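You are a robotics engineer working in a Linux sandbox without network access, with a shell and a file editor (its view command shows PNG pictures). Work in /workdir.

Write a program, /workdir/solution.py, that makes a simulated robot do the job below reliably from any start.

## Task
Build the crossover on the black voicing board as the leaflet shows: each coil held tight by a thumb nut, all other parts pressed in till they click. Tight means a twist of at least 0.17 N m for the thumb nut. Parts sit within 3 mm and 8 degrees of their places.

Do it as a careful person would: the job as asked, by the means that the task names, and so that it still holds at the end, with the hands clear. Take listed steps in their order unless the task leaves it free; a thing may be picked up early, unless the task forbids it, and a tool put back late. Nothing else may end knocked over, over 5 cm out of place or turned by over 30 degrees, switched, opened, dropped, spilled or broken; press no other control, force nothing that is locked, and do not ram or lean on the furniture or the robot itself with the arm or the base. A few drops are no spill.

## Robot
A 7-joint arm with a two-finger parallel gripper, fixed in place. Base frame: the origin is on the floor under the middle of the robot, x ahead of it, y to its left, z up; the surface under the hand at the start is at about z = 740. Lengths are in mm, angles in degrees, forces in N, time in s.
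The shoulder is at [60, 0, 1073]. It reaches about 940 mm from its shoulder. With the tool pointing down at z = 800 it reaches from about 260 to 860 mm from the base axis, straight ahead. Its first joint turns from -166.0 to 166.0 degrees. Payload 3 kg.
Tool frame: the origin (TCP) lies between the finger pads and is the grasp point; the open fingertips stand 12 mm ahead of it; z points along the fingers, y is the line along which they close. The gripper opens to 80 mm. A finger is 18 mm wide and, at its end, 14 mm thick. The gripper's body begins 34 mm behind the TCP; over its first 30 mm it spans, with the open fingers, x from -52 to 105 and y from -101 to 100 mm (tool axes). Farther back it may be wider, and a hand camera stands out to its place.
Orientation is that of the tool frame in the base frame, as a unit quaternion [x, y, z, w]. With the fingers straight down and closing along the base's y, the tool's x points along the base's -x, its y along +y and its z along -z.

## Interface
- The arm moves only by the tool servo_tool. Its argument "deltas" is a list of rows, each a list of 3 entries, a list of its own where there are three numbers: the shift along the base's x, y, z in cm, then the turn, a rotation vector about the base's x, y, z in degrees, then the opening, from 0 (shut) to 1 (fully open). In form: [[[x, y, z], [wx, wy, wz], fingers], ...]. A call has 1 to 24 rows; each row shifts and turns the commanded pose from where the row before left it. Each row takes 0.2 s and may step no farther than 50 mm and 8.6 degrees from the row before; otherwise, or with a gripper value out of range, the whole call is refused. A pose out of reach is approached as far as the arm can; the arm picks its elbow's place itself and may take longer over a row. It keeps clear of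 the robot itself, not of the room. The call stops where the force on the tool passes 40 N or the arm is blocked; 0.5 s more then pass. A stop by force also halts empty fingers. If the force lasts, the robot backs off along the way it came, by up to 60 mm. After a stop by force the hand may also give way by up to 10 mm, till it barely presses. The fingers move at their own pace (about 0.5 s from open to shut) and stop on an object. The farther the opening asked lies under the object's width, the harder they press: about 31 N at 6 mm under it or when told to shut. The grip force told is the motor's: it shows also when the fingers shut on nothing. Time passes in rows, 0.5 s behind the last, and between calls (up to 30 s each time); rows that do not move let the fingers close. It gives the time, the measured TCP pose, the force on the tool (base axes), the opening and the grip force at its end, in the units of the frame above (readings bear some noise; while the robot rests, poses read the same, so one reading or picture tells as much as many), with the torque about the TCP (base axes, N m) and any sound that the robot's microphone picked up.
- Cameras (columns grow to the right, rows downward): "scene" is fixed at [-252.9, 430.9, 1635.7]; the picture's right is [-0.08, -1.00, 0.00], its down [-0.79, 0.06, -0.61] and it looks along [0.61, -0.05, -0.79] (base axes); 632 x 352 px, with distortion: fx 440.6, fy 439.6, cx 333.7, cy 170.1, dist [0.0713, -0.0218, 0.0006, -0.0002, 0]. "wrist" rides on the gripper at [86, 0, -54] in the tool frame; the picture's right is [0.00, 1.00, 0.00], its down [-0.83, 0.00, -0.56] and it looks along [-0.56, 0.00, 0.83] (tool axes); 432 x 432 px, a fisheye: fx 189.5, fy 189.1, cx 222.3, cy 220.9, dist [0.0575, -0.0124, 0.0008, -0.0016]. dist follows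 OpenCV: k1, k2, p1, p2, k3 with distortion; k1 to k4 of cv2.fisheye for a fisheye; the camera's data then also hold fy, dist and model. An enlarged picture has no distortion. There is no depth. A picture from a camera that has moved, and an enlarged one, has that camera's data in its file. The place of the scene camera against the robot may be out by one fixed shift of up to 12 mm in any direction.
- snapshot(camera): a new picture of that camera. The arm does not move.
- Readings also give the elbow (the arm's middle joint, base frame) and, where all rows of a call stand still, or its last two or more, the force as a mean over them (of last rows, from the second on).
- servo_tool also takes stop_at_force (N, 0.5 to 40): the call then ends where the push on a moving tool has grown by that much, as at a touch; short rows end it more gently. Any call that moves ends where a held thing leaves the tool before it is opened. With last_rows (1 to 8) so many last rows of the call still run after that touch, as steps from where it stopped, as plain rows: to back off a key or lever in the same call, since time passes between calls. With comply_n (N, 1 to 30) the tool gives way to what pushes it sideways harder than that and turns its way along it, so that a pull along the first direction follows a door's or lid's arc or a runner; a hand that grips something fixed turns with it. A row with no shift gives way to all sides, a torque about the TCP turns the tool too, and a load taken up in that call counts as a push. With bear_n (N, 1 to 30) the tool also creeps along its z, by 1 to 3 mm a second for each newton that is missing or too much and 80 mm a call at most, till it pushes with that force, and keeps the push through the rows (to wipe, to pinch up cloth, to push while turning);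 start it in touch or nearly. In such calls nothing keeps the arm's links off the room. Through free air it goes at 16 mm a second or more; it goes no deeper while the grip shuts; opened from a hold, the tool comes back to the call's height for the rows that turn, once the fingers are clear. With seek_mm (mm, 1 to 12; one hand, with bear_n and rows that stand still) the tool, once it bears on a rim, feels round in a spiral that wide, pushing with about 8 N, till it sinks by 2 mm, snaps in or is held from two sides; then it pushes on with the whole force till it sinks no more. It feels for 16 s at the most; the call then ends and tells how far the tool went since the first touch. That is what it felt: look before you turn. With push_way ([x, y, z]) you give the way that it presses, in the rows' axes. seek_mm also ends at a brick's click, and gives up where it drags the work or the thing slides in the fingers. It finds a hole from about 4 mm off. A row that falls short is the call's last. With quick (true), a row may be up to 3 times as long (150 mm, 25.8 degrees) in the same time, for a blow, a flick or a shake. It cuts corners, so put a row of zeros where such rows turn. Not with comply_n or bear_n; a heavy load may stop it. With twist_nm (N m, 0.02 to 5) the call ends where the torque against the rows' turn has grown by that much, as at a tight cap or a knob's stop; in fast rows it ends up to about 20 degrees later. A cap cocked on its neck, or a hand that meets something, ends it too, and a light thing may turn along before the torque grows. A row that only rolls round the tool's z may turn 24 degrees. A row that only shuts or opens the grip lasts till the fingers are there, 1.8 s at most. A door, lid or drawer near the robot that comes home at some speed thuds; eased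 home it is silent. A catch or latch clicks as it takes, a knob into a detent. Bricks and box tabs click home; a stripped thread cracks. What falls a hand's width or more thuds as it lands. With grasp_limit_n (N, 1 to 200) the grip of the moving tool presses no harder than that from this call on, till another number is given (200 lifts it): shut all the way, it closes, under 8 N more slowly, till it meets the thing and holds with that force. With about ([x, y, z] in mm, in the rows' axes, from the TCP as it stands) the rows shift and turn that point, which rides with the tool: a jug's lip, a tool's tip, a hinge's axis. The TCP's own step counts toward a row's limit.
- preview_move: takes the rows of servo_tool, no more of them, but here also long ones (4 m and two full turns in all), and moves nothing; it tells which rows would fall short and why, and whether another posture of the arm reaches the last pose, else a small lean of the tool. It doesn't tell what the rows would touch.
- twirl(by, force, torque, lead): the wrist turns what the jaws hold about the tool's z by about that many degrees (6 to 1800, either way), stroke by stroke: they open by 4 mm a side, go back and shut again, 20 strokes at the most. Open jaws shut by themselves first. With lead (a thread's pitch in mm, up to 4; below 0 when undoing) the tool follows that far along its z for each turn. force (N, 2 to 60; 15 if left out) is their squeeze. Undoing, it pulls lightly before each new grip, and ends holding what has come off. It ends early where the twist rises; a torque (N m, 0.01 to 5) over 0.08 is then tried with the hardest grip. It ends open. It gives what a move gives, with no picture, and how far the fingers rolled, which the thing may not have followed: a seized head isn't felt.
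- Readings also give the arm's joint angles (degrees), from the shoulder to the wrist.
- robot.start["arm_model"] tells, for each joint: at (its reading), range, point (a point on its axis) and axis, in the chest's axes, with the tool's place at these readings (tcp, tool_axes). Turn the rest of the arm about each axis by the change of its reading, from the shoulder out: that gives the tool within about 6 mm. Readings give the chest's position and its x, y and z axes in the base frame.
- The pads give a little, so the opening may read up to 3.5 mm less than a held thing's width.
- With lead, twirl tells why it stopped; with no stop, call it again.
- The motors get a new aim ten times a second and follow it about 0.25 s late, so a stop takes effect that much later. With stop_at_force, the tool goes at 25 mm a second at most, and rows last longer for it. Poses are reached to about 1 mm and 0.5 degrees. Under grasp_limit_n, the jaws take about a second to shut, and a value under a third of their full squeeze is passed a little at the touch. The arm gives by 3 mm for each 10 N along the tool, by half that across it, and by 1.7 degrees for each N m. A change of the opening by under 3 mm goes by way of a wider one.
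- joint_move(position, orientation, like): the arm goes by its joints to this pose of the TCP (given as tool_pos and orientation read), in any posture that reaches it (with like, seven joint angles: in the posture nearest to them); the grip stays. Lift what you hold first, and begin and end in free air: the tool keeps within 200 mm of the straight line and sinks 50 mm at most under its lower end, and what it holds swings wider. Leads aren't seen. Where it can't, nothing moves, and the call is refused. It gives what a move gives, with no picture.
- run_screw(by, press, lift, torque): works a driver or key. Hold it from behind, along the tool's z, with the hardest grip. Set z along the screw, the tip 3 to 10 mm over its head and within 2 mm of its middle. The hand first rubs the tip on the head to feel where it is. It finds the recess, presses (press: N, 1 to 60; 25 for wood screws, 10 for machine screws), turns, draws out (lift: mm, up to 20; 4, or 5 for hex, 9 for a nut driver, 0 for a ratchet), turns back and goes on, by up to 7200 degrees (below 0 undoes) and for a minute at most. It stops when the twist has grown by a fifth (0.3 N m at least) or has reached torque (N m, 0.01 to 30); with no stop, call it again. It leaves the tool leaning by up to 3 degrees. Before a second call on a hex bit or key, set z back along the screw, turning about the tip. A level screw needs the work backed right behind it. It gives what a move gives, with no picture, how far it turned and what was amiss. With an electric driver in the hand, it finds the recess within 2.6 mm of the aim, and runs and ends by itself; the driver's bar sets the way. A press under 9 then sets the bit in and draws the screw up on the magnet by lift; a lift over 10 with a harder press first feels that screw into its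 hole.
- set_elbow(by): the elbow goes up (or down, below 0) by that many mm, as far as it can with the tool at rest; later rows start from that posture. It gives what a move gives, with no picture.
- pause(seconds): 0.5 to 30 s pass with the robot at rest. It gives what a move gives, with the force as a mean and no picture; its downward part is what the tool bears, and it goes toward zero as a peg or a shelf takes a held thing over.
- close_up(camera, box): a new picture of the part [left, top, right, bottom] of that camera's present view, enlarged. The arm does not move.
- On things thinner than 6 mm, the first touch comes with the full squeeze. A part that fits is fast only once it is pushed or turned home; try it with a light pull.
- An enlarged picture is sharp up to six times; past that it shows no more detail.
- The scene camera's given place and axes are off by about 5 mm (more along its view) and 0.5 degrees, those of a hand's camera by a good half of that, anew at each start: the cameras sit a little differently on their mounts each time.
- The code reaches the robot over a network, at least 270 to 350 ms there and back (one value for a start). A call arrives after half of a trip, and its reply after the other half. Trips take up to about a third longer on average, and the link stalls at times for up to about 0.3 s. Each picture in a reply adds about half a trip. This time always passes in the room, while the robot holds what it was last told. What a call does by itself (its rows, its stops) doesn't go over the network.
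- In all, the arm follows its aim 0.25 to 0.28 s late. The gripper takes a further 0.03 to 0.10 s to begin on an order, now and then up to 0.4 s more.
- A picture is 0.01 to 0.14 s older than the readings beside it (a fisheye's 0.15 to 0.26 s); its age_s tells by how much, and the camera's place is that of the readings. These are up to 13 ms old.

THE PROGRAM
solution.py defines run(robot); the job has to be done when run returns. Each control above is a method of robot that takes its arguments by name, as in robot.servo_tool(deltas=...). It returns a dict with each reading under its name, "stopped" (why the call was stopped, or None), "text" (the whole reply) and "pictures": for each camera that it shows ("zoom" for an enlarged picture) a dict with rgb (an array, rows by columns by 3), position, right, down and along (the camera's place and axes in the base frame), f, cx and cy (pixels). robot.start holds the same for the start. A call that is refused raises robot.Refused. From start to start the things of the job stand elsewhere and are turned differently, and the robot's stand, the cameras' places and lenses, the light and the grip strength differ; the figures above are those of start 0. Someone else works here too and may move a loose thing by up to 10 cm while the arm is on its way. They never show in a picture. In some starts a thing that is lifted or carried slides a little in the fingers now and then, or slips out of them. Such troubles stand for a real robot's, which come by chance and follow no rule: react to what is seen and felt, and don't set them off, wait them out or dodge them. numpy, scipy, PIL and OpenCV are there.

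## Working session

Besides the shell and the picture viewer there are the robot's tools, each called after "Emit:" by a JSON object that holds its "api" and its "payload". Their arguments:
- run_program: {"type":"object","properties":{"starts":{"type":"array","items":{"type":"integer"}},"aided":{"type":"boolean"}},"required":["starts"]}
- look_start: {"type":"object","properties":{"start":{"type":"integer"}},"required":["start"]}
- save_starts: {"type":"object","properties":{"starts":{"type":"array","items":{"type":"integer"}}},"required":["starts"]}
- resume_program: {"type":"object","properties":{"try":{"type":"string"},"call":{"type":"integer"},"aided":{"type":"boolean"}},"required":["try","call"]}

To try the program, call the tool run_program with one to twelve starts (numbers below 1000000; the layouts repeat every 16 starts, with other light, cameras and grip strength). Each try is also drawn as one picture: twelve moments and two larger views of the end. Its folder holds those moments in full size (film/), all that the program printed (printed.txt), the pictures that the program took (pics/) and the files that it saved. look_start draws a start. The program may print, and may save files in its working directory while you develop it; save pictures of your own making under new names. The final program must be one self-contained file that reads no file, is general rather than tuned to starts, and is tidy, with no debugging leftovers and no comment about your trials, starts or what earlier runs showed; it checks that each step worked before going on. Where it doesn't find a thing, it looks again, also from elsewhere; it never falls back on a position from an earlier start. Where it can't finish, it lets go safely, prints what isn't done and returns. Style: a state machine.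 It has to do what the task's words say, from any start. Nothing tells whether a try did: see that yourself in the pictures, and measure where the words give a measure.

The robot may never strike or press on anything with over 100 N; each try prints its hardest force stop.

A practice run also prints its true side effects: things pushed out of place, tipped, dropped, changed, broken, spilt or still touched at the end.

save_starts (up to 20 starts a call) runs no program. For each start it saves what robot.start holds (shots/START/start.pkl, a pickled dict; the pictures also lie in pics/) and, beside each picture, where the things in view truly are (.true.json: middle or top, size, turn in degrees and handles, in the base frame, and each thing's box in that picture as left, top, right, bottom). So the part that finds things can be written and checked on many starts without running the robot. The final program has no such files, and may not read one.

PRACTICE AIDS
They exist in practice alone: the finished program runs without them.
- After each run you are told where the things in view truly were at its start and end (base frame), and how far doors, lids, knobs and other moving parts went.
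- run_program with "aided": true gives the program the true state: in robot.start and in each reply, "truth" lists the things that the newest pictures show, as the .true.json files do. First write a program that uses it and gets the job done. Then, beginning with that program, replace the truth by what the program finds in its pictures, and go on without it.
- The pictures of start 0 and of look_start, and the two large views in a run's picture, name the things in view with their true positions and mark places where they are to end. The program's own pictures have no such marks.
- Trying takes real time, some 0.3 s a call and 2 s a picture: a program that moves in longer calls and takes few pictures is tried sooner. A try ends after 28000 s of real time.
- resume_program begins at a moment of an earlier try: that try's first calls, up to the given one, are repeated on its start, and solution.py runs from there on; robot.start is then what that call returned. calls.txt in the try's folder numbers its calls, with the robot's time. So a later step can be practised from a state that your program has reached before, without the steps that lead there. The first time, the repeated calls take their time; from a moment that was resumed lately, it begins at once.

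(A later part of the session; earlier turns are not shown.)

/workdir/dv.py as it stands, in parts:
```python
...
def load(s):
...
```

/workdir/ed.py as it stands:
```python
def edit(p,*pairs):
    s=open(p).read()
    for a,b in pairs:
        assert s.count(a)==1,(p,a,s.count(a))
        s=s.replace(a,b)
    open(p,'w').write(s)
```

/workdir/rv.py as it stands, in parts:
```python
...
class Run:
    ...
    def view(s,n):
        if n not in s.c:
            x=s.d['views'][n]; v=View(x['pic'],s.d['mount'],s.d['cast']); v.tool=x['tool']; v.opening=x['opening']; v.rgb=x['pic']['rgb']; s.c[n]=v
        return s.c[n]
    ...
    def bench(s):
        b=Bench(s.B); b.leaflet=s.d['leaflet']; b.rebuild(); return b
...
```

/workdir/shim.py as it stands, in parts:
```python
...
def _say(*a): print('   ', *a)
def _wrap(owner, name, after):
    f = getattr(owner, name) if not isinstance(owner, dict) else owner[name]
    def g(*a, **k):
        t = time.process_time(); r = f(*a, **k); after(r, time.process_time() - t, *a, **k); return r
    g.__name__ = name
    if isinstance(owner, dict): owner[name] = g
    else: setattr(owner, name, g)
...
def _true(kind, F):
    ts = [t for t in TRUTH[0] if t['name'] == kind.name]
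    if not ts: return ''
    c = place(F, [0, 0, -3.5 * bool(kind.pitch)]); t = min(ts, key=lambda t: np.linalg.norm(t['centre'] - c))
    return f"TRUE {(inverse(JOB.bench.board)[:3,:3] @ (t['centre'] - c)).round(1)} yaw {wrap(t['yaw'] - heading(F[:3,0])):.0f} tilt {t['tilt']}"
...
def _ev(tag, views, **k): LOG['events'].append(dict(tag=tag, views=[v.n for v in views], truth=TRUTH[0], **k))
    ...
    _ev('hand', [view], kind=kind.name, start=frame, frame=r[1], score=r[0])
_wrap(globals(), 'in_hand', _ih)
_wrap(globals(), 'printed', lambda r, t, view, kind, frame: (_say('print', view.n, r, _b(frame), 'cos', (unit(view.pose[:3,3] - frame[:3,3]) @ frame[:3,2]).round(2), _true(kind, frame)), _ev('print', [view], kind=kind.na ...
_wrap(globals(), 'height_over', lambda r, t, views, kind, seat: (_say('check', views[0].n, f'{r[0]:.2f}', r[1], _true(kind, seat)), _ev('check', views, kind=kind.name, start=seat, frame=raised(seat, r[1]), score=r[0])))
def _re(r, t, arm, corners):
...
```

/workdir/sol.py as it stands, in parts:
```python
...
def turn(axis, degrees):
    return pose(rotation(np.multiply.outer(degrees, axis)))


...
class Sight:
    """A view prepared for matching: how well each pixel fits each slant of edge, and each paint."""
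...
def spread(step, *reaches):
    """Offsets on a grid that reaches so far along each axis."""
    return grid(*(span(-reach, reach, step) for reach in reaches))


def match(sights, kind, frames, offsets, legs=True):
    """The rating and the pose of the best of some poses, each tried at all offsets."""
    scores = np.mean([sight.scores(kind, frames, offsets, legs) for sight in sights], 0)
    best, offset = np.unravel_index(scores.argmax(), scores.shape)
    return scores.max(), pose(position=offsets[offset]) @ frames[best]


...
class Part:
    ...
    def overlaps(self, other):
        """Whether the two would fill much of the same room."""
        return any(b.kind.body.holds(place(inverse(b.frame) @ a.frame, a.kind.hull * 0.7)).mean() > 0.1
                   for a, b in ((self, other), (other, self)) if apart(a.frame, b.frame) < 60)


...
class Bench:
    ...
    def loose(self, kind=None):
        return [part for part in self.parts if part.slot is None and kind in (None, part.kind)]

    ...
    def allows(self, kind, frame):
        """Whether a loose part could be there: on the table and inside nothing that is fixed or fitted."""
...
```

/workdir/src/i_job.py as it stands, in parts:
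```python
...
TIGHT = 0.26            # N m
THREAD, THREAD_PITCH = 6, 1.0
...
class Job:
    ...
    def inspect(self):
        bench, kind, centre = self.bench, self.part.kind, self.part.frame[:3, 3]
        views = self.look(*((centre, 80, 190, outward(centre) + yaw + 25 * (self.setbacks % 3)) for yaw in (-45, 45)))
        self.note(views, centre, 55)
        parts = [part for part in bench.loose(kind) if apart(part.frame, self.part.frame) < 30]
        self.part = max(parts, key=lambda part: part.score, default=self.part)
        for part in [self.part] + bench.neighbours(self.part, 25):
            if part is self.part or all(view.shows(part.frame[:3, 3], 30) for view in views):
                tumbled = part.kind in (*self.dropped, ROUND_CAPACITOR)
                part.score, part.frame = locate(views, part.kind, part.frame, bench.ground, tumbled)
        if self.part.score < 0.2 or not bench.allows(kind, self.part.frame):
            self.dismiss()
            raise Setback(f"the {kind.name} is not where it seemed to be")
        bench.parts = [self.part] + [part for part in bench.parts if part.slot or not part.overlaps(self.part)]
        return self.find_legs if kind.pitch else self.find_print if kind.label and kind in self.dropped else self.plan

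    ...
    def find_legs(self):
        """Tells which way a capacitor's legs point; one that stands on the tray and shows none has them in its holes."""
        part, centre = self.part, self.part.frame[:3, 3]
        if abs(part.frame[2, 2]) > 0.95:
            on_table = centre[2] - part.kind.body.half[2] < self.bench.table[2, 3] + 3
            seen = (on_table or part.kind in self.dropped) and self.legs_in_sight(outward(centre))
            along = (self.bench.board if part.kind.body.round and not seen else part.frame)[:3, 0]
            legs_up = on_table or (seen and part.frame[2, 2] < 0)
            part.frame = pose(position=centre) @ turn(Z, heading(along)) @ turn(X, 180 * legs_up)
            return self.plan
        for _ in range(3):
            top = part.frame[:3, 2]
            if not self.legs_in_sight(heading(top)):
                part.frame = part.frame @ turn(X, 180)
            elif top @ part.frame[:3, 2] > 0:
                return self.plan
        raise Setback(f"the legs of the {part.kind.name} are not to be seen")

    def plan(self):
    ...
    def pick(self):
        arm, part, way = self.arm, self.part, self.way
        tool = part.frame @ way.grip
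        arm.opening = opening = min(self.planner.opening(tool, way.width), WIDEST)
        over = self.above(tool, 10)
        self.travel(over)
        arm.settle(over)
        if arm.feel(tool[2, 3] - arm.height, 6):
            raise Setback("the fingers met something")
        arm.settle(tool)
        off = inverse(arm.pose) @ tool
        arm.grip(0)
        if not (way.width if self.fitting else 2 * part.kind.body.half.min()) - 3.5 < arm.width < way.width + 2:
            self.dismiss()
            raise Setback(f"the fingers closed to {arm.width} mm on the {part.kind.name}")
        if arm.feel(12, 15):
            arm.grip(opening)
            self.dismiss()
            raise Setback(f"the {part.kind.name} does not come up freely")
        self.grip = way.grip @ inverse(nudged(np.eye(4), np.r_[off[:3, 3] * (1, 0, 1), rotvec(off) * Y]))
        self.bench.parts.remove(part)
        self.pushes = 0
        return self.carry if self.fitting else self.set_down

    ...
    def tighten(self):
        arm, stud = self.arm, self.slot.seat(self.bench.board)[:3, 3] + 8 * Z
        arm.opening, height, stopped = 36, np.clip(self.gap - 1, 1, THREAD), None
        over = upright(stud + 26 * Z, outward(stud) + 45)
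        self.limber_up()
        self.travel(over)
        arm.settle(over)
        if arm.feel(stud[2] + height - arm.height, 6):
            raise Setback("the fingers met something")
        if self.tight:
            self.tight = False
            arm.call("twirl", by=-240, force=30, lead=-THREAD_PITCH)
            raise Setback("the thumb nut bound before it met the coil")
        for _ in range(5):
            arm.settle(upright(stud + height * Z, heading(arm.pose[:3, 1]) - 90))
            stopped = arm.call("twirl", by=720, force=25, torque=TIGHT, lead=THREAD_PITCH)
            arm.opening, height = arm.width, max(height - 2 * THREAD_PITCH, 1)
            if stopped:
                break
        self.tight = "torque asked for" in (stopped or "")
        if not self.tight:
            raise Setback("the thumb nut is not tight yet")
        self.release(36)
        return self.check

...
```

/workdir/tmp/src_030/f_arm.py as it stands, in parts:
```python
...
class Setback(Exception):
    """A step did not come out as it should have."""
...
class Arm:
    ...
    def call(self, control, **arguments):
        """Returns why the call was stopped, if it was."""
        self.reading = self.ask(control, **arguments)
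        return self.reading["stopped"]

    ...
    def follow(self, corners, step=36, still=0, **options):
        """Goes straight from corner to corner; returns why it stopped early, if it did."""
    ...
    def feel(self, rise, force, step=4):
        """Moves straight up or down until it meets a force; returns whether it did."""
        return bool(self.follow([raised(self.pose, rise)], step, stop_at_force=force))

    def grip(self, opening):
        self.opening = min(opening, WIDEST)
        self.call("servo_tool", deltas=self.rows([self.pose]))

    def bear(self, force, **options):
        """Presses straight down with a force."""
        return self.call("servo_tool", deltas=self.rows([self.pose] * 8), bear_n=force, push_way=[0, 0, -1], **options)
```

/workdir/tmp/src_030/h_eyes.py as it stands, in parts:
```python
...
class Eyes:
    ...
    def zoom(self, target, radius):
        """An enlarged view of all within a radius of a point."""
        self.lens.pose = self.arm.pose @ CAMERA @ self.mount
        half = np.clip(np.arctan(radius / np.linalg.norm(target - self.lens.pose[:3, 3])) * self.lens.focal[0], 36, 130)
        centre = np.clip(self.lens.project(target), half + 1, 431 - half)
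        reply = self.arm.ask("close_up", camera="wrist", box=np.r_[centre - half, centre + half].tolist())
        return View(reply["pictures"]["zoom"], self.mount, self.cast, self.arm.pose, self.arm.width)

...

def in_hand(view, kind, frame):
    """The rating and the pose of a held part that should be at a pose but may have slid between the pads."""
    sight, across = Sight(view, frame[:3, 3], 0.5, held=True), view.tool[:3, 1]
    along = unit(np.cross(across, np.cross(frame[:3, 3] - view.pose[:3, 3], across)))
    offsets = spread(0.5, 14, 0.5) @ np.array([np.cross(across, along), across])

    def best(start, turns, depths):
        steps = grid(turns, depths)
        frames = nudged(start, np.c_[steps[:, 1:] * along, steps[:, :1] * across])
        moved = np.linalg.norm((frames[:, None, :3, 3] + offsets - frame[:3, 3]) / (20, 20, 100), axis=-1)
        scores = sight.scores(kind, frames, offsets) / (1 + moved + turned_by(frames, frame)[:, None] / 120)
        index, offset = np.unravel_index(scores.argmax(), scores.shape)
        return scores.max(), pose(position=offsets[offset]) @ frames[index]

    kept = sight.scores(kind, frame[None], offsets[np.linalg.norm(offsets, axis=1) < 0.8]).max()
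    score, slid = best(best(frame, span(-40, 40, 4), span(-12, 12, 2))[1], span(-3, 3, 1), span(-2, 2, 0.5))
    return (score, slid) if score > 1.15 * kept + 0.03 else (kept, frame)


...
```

```bash
cd /workdir && ls shots | head -3; python3 - <<'E'
import pickle
s=pickle.load(open('shots/0/start.pkl','rb'))
m=s['arm_model']
print(m if not isinstance(m,dict) else {k:(v if k!='joints' else [(j['at'],j['range']) for j in v]) for k,v in m.items()})
E
grep -n "" runs/030_start28/log.txt | sed -n '247,330p' | cut -c1-190 | head -60
```

```text
0
1
10
{'at': [32.74, -41.36, 0.8, 151.79, 0.57, 69.6, 33.15], 'range': [[-164.0, 164.0], [-99.0, 99.0], [-164.0, 164.0], [6.0, 174.0], [-164.0, 164.0], [-33.0, 179.0], [-209.0, 119.0]], 'point': [[60.0, 0.0, 0.0], [60.0, 0.0, 0.0], [-115.6, -112.9, 237.2], [-64.2, -78.5, 291.7], [260.8, 134.7, 234.9], [260.8, 134.7, 234.9], [334.4, 182.8, 127.9]], 'axis': [[0.0, 0.0, 1.0], [-0.5409, 0.8411, 0.0], [-0.5558, -0.3574, 0.7506], [-0.5496, 0.8353, -0.0092], [0.7846, 0.5124, -0.3491], [-0.5468, 0.8373, 0.0], [-0.0005, -0.0003, -1.0]], 'slides': [False, False, False, False, False, False, False], 'tcp': [334.4, 182.8, 27.9], 'tool_axes': [[-1.0, 0.0, 0.0005], [0.0, 1.0, -0.0003], [-0.0005, -0.0003, -1.0]]}
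247:    locate thumb nut 0.62 [-186.3 -225.2  -15.6] yaw 53 tilt 3 TRUE [ 0.1 -0.7  5.1] yaw 90 tilt 180 2s
248:    way fit 24.3 [-0. -0. 12.] [ 462.   93. -319.   20.   -1.    2.] [ 603.   56. -277.    4.    0.   -0.] 1s
249:> pick t=1839 j3=24
250:    w 23.4 grip [-0.2  -0.   11.89]
251:      servo 3 [-246.05 -243.59   34.4 ] [  71.7  -48.  -136.7] F [-0.03, -0.02, -0.15] w 31.4 thud  
252:    INDUCED DROP thumb nut [-191.1 -179.9   67. ] yaw -159 tilt 64
253:    fell TRUE [  10.6   -2.8 -113.8] yaw 177 tilt 180
254:carry: induced drop
255:> recover t=1876 j3=17
256:> survey t=1879 j3=18
257:    unwound [  87.  -14.    4.  145.    1.   49. -136.] 
258:    unwound [ 45. -15.   0. 146.   0.  49. -55.] 
259:    scan [107, 108, 109, 110, 111, 112, 113, 114] thumb n 0.75, red cap 0.70, blue ca 0.66, round c 0.63, yellow  0.62, round c 0.55, thumb n 0.30, thumb n 0.19 11s
260:> inspect t=1933 j3=-8
261:    unwound [ 86. -15.   3. 146.   1.  49.  19.] 
262:    scan [115, 116] thumb n 0.66 1s
263:    locate thumb nut 0.62 [-187.9 -185.7  -15.7] yaw 47 tilt 3 TRUE [-0.5  0.   5.2] yaw -111 tilt 180 3s
264:    way fit 24.3 [-0. -0. 12.] [ 490.   90. -319.   47.   -2.    2.] [ 603.   56. -277.  -26.    0.   -0.] 2s
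265:> pick t=1966 j3=0
266:    w 24.1 grip [-0.24 -0.   11.8 ]
267:    hand 117 0.52 [0. 0. 0.] [0. 0. 0.] TRUE [0.5 0.4 5.8] yaw -112 tilt 177 | expected 
268:> insert t=1996 j3=-28
269:    seat TRUE [ 0.6 -0.2  0.5] yaw -112 tilt 180
270:    check 118 0.46 -2.0 TRUE [ 0.6 -0.2  0.5] yaw -112 tilt 180
271:> tighten t=2004 j3=-28
272:    unwound [ 54. -15.   1. 146.   1.  49.  25.] 
273:      twirl 720 720.0 [0.5  0.07 8.89]  TRUE [-0.1  0.5  0.5] yaw -169 tilt 180 
274:      twirl 720 720.0 [-0.7  -0.53  9.19]  TRUE [-0.1 -0.9  0.5] yaw -170 tilt 180 
275:      twirl 720 720.0 [-0.5  -0.53  8.89]  TRUE [-0.1 -0.9  0.5] yaw -168 tilt 180 
276:      twirl 720 720.0 [-1.1   0.47  8.39]  TRUE [-0.8 -0.2  0.5] yaw -171 tilt 180 
277:      twirl 720 720.0 [-0.6   0.27  9.29]  TRUE [ 0.6 -0.2  0.5] yaw -171 tilt 180 
278:tighten: the thumb nut is not tight yet
279:> recover t=2270 j3=-25
280:    check 119 0.50 -2.0 TRUE [ 0.6 -0.2  0.5] yaw -111 tilt 180
281:> tighten t=2274 j3=-30
282:      servo 22 [367.6 453.8 883.4] F [-0.2, -0.8, 0.3] w 36.2  SHORT 
283:tighten: the hand did not get to its place
284:> recover t=2277 j3=-92
285:    check 120 0.72 -2.0 TRUE [ 0.6 -0.2  0.5] yaw -111 tilt 180
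286:> tighten t=2280 j3=-96
287:      servo 22 [367.2 449.5 919.2] F [-0.8, 0.2, -0.9] w 36.2  SHORT 
288:tighten: the hand did not get to its place
289:> recover t=2282 j3=-101
290:    check 121 0.72 -2.0 TRUE [ 0.6 -0.2  0.5] yaw -111 tilt 180
291:> tighten t=2285 j3=-101
292:      servo 14 [367.9 448.1 954.7] F [-0.2, -0.2, -0.1] w 36.2  SHORT 
293:tighten: the hand did not get to its place
294:> recover t=2287 j3=-105
295:    check 122 0.74 -2.0 TRUE [ 0.6 -0.2  0.5] yaw -111 tilt 180
296:> tighten t=2290 j3=-106
297:      servo 14 [366.8 445.  990.3] F [0.7, 0.0, -1.0] w 36.2  SHORT 
298:tighten: the hand did not get to its place
299:> recover t=2292 j3=-110
300:    check 123 0.73 -2.0 TRUE [ 0.6 -0.2  0.5] yaw -111 tilt 180
301:> tighten t=2295 j3=-112
302:      servo 14 [ 366.   442.9 1026.2] F [-0.1, 0.1, 0.4] w 36.2  SHORT 
303:tighten: the hand did not get to its place
304:> recover t=2297 j3=-115
305:    check 124 0.73 -1.5 TRUE [ 0.6 -0.2  0.5] yaw -111 tilt 180
306:> tighten t=2300 j3=-118
```

```bash
cd /workdir && for r in 028 029 030; do echo == $r; cat runs/${r}_start*/log.txt | grep -v '^ \|^>\|in place\|not done\|induced' | sed 's/[0-9.]* mm/N mm/' | sort | uniq -c | sort -rn | head -24; done
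```

```text
== 028
     19 pick: the hand did not get to its place
     17 tighten: the thumb nut is not tight yet
      7 insert: the hand did not get to its place
      2 pick: the fingers closed to N mm on the white resistor
      2 insert: the red capacitor does not go in
      2 carry: stopped in row 8: the held thing left the tool; the commanded pose is now the measured one
      2 carry: stopped in row 7: the held thing left the tool; the commanded pose is now the measured one
      1 plan: not enough values to unpack (expected 2, got 1)
      1 pick: the fingers closed to N mm on the terminal block
      1 pick: the fingers closed to N mm on the orange coil
      1 inspect: the round capacitor is not where it seemed to be
      1 inspect: the cream coil is not where it seemed to be
      1 find_legs: the legs of the yellow capacitor are not to be seen
      1 carry: the round capacitor has slid in the fingers and needs a new grip
      1 carry: stopped in row 9: the held thing left the tool; the commanded pose is now the measured one
      1 carry: stopped in row 14: the held thing left the tool; the commanded pose is now the measured one
      1 carry: stopped in row 11: the held thing left the tool; the commanded pose is now the measured one
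      1 ValueError: not enough values to unpack (expected 2, got 1)
      1 Traceback (most recent call last):
== 029
      4 set_down: the terminal block will not lie so that it can be fitted
      3 inspect: the white resistor is not where it seemed to be
      3 inspect: the round capacitor is not where it seemed to be
      2 pick: the fingers met something
      2 inspect: the terminal block is not where it seemed to be
      1 set_down: the green resistor will not lie so that it can be fitted
      1 pick: the hand did not get to its place
      1 pick: the fingers closed to N mm on the terminal block
      1 carry: stopped in row 7: the held thing left the tool; the commanded pose is now the measured one
== 030
     60 choose: no terminal block is in sight
     16 find_legs: the legs of the red capacitor are not to be seen
     16 choose: no blue capacitor is in sight
     12 tighten: the hand did not get to its place
      9 make_room: there is no way to take the thumb nut
      7 inspect: the terminal block is not where it seemed to be
      7 choose: no thumb nut is in sight
      5 check: the thumb nut is not on its seat
      4 inspect: the white resistor is not where it seemed to be
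      4 inspect: the thumb nut is not where it seemed to be
      4 inspect: the cream coil is not where it seemed to be
      3 recover: the hand did not get to its place
      3 pick: the fingers closed to N mm on the white resistor
      3 inspect: the round capacitor is not where it seemed to be
      3 choose: no white resistor is in sight
      3 carry: stopped in row 9: the held thing left the tool; the commanded pose is now the measured one
      2 pick: the fingers met something
      1 tighten: the thumb nut is not tight yet
      1 set_down: stopped in row 13: the held thing left the tool; the commanded pose is now the measured one
      1 pick: the fingers closed to N mm on the thumb nut
      1 pick: the fingers closed to N mm on the terminal block
      1 carry: stopped in row 14: the held thing left the tool; the commanded pose is now the measured one
      1 carry: stopped in row 12: the held thing left the tool; the commanded pose is now the measured one
```

```bash
cd /workdir && grep -c "did not get to its place\|not tight yet" runs/028_start*/log.txt runs/029_start*/log.txt | grep -v ":0"; f=$(grep -l "not tight yet" runs/028_start*/log.txt | head -1); grep -B6 -A3 -m1 "not tight yet" $f | cut -c1-200;  f=$(grep -l "insert: the hand did" runs/028_start*/log.txt | head -1); echo $f; grep -B6 -m1 "insert: the hand did" $f | cut -c1-200; grep -h -B7 "pick: the fingers closed\|pick: the fingers met" runs/028_start*/log.txt | grep -v "scan\|unwound" | cut -c1-170
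```

```text
runs/028_start12/log.txt:5
runs/028_start15/log.txt:1
runs/028_start33/log.txt:2
runs/028_start34/log.txt:1
runs/028_start36/log.txt:11
runs/028_start39/log.txt:2
runs/028_start40/log.txt:17
runs/028_start41/log.txt:1
runs/028_start42/log.txt:2
runs/028_start43/log.txt:1
runs/029_start4/log.txt:1
> tighten t=802 j3=3
      twirl 720 720.0 [ 0.28 -0.16  9.56]  TRUE [-0.6 -0.1  4.5] yaw 53 tilt 0 
      twirl 720 720.0 [-0.02  0.14  8.76]  TRUE [-0.6 -0.1  2.5] yaw 52 tilt 0 
      twirl 720 720.0 [-0.22  0.04  7.06]  TRUE [-0.6 -0.1  0.5] yaw 50 tilt 0 
      twirl 720 720.0 [-0.02 -0.46  8.06]  TRUE [-0.6 -0.1  0.5] yaw 31 tilt 0 
      twirl 720 720.0 [-0.82  0.04  9.06]  TRUE [-0.6 -0.1  0.5] yaw 29 tilt 0 
tighten: the thumb nut is not tight yet
> recover t=1086 j3=18
    check 68 0.62 0.0 TRUE [-0.6 -0.1  0.5] yaw -31 tilt 0
> tighten t=1089 j3=19
runs/028_start36/log.txt
      servo 7 [36.49 18.64 56.34] [ 21.8  -0.3 -18.8] F [0.5, -0.8, 0.4] w 24.3  SHORT 
    hand 98 0.64 [-0.82  0.    0.58] [ 0.  4. -0.] TRUE [-0.5 -1.   1.3] yaw -178 tilt 22 | expected TRUE [-0.8 -0.8  0.3] yaw -178 tilt 22
> insert t=2342 j3=-72
      servo 6 [ 7.81 10.04 61.36] [ 12.4  -1.  -16.3] F [0.0, 0.2, 0.1] w 24.3  SHORT 
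      servo 5 [ 6.61  9.84 61.26] [ 12.   -0.7 -15.9] F [-0.4, 0.3, -0.9] w 24.3  SHORT 
      servo 5 [ 4.91  9.64 61.46] [ 11.6  -0.4 -16.1] F [-0.4, 0.2, -0.7] w 24.3  SHORT 
insert: the hand did not get to its place
    check 45 0.53 0.5 TRUE [ 0.  -0.2  0.3] yaw 174 tilt 0
L1: the cream coil is in place
> inspect t=488 j3=8
    locate orange coil 0.76 [-224.8  101.4   -7. ] yaw 47 tilt 0 TRUE [0.1 0.1 0.3] yaw -9 tilt 0 0s
    way fit 46.0 [-0. -0.  4.] [ 672.   75. -318.   17.    0.   -0.] [ 559.   59. -300.  136.    0.   -0.] 2s
> pick t=502 j3=-4
pick: the fingers closed to 0.1 mm on the orange coil
--
    leaflet [  8.8 146.4 -18. ] yaw 10 tilt 60 1.21 6s
> inspect t=116 j3=-16
    locate white resistor 0.50 [193.7 -95.4 -12. ] yaw 73 tilt 0 TRUE [-0.4 -0.   0.3] yaw 179 tilt 0 0s
    way fit 12.0 [-0. -0.  8.] [ 544.   36. -319.   -8.    0.   -0.] [ 591.   62. -297.   73.    0.   -0.] 1s
> pick t=155 j3=8
pick: the fingers closed to 0.2 mm on the white resistor
--
LOW: the terminal block is in place
> inspect t=327 j3=33
    locate terminal block 0.62 [  11.5 -157.    -6. ] yaw 164 tilt 0 TRUE [-0.3 -0.5  0.6] yaw 0 tilt 0 0s
    way fit 22.0 [-0. -0. 14.] [ 282.  -53. -308.   -8.    2.   15.] [ 401.  -29. -290.  -16.    4.   14.] 1s
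> pick t=347 j3=1
pick: the fingers closed to 0.0 mm on the terminal block
--
    check 25 0.61 0.5 TRUE [-0.4 -0.3  1.5] yaw -0 tilt 0
R2: the green resistor is in place
> inspect t=226 j3=4
    locate white resistor 0.44 [ -95.7 -167.7  -12. ] yaw -157 tilt 0 TRUE [ 0.3 -0.2  0.5] yaw 180 tilt 0 0s
    way fit 12.0 [-0. -0.  8.] [ 529.   74. -319.   85.    0.    0.] [ 571.   54. -297.   81.    0.   -0.] 1s
> pick t=239 j3=3
pick: the fingers closed to 0.0 mm on the white resistor
```

```bash
cd /workdir && python3 - <<'E'
from ed import edit
edit('src/f_arm.py',
 ('''    def bear(self, force, **options):''','''    def twirl(self, **arguments):
        """Turns what stands between the fingers, then rolls the open hand away from the end of its range."""
        opening, before = self.opening, self.reading["joint angles"][6]
        stopped = self.call("twirl", **arguments)
        self.grip(opening)
        self.follow([self.pose @ turn(Z, np.clip(before - self.reading["joint angles"][6], -45, 45))], still=1)
        return stopped

    def bear(self, force, **options):'''))
edit('src/h_eyes.py',
 ('''def in_hand(view, kind, frame):''','''def still_there(view, part):
    """Whether a view past the fingers shows a part where it was found."""
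    sight = Sight(view, part.frame[:3, 3], 0.5, held=True)
    return match([sight], part.kind, part.frame[None], spread(0.5, 2, 2, 0), legs=False)[0] > 0.3 * part.score


def in_hand(view, kind, frame):'''))
edit('src/i_job.py',
 ('''        if self.part.score < 0.2 or not bench.allows(kind, self.part.frame):
''','''        rivals = [part for part in bench.loose() if part.score > self.part.score and part.overlaps(self.part)]
        if self.part.score < 0.2 or rivals or not bench.allows(kind, self.part.frame):
'''),
 ('''        """Tells which way a capacitor's legs point; one that stands on the tray and shows none has them in its holes."""
        part, centre = self.part, self.part.frame[:3, 3]
''','''        """Tells which way a capacitor's legs point; where none show, they are under it or in the tray's holes."""
        part, located, centre = self.part, self.part.frame, self.part.frame[:3, 3]
'''),
 ('''        raise Setback(f"the legs of the {part.kind.name} are not to be seen")
''','''        part.frame = located @ turn(X, 180 * (located[2, 2] < 0))
        self.clearing |= part.kind.body.round or part.frame[2, 2] < 0.5
        return self.plan
'''),
 ('''        if arm.feel(tool[2, 3] - arm.height, 6):
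''','''        if self.setbacks < 3 and not still_there(self.eyes.zoom(part.frame[:3, 3], 42), part):
            raise Setback(f"the {part.kind.name} has been moved")
        if arm.feel(tool[2, 3] - arm.height, 6):
'''),
 ('arm.call("twirl", by=-240,','arm.twirl(by=-240,'),
 ('''            stopped = arm.call("twirl", by=720, force=25, torque=TIGHT, lead=THREAD_PITCH)
            arm.opening, height = arm.width, max(height - 2 * THREAD_PITCH, 1)
''','''            stopped = arm.twirl(by=720, force=25, torque=TIGHT, lead=THREAD_PITCH)
            height = max(height - 2 * THREAD_PITCH, 1)
'''))
edit('shim.py',("_wrap(globals(), 'in_hand', _ih)\n","""_wrap(globals(), 'in_hand', _ih)
_wrap(globals(), 'still_there', lambda r, t, view, part: (_say('there', view.n, r, round(match([Sight(view, part.frame[:3, 3], 0.5, held=True)], part.kind, part.frame[None], spread(0.5, 2, 2, 0), legs=False)[0] / part.score, 2), _true(part.kind, part.frame)), _ev('there', [view], kind=part.kind.name, frame=part.frame, score=r)))
"""))
E
python3 build.py shim.py && cat t_job.py | head -30; (timeout 500 python3 t_job.py 0 1 2 3 4 5 6 7 > tmp/o1.txt 2>&1 & timeout 500 python3 t_job.py 8 9 10 11 12 13 14 15 > tmp/o2.txt 2>&1; wait); tail -n 12 tmp/o1.txt tmp/o2.txt | cut -c1-200
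```

```text
from lay import *
import resource
def sim(b,verbose=False):
    out=[]; todo=leaflet_steps()
    for slot in todo:
        if not b.loose(slot.kind): out.append(slot.name+':none'); continue
        n=0; part=None; tag=''
        while n<10:
            clearing=part is not None; part=part or b.loose(slot.kind)[0]
            seats=next(s for s in todo[todo.index(slot):] if s.kind is part.kind).seats(b.board)
            P=Planner(b,part); w=None if clearing else next(P.ways(part.frame,seats),None)
            if w: part.frame,part.slot=w.goal,slot; g=inverse(w.grip)[:3,3]; tag+='!'*int(np.linalg.norm(g)>16.5); break
            w=next(P.ways_aside(seats),None); n+=1
            if w: tag+='a' if w.width in P.widths else 's'; part.frame=w.goal; part=None; continue
            o=sorted([x for x in b.loose() if x is not part and x.gap(part)<60],key=part.gap); tag+='r'
            if not o: n=99; break
            part=o[n//4%len(o)]
        if n>=10: tag+=f' FAIL {(b.back@part.frame)[:3,3].round() if part else ""} r={posture(part.frame)[0] if part else 0:.0f}'; b.parts.remove(part or b.loose(slot.kind)[0])
        if tag: out.append(slot.name+':'+tag)
    return out
if __name__=='__main__':
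    for a in sys.argv[1:]:
        t=time.process_time(); ids=list(map(int,a.split(','))); b=bench_of(ids[0])
        if len(ids)>1:
            B=LAY[ids[1]]['board']; M=B@b.back; L=B@inverse(LAY[ids[2]]['board'])@LAY[ids[2]]['leaflet']; ps=b.parts
            b=Bench(B); b.leaflet=L; b.rebuild()
            b.parts=[Part(p.kind,M@p.frame) for p in ps]; b.parts=[p for p in b.parts if 235<posture(p.frame)[0]<860 and b.fixed.widened(4).depth(place(b.back@p.frame,p.kind.hull)).max()<(5 if p.kind.pitch else 1)+99*(abs((b.back@p.frame)[1,3])<110)]
        print(a,' '.join(sim(b)),f'{time.process_time()-t:.0f}s',resource.getrusage(0).ru_maxrss//1024,flush=True)
==> tmp/o1.txt <==
0 R2:a L3:none C4:a 43s 215
1 L3:none 17s 219
2 C5:a! 30s 219
3 C4:a! C5:a! 34s 222
4  16s 222
5 R1:a C5:! 22s 222
6 C5:none 15s 225
7 C5:none 15s 225

==> tmp/o2.txt <==
8  20s 218
9 C5:none 22s 219
10 HIGH:s C4:a 44s 219
11 C4:a! 29s 219
12 C4:! C5:none 14s 219
13 C4:a! 23s 219
14 C5:a! 23s 220
15 C4:a C5:none 23s 220
```

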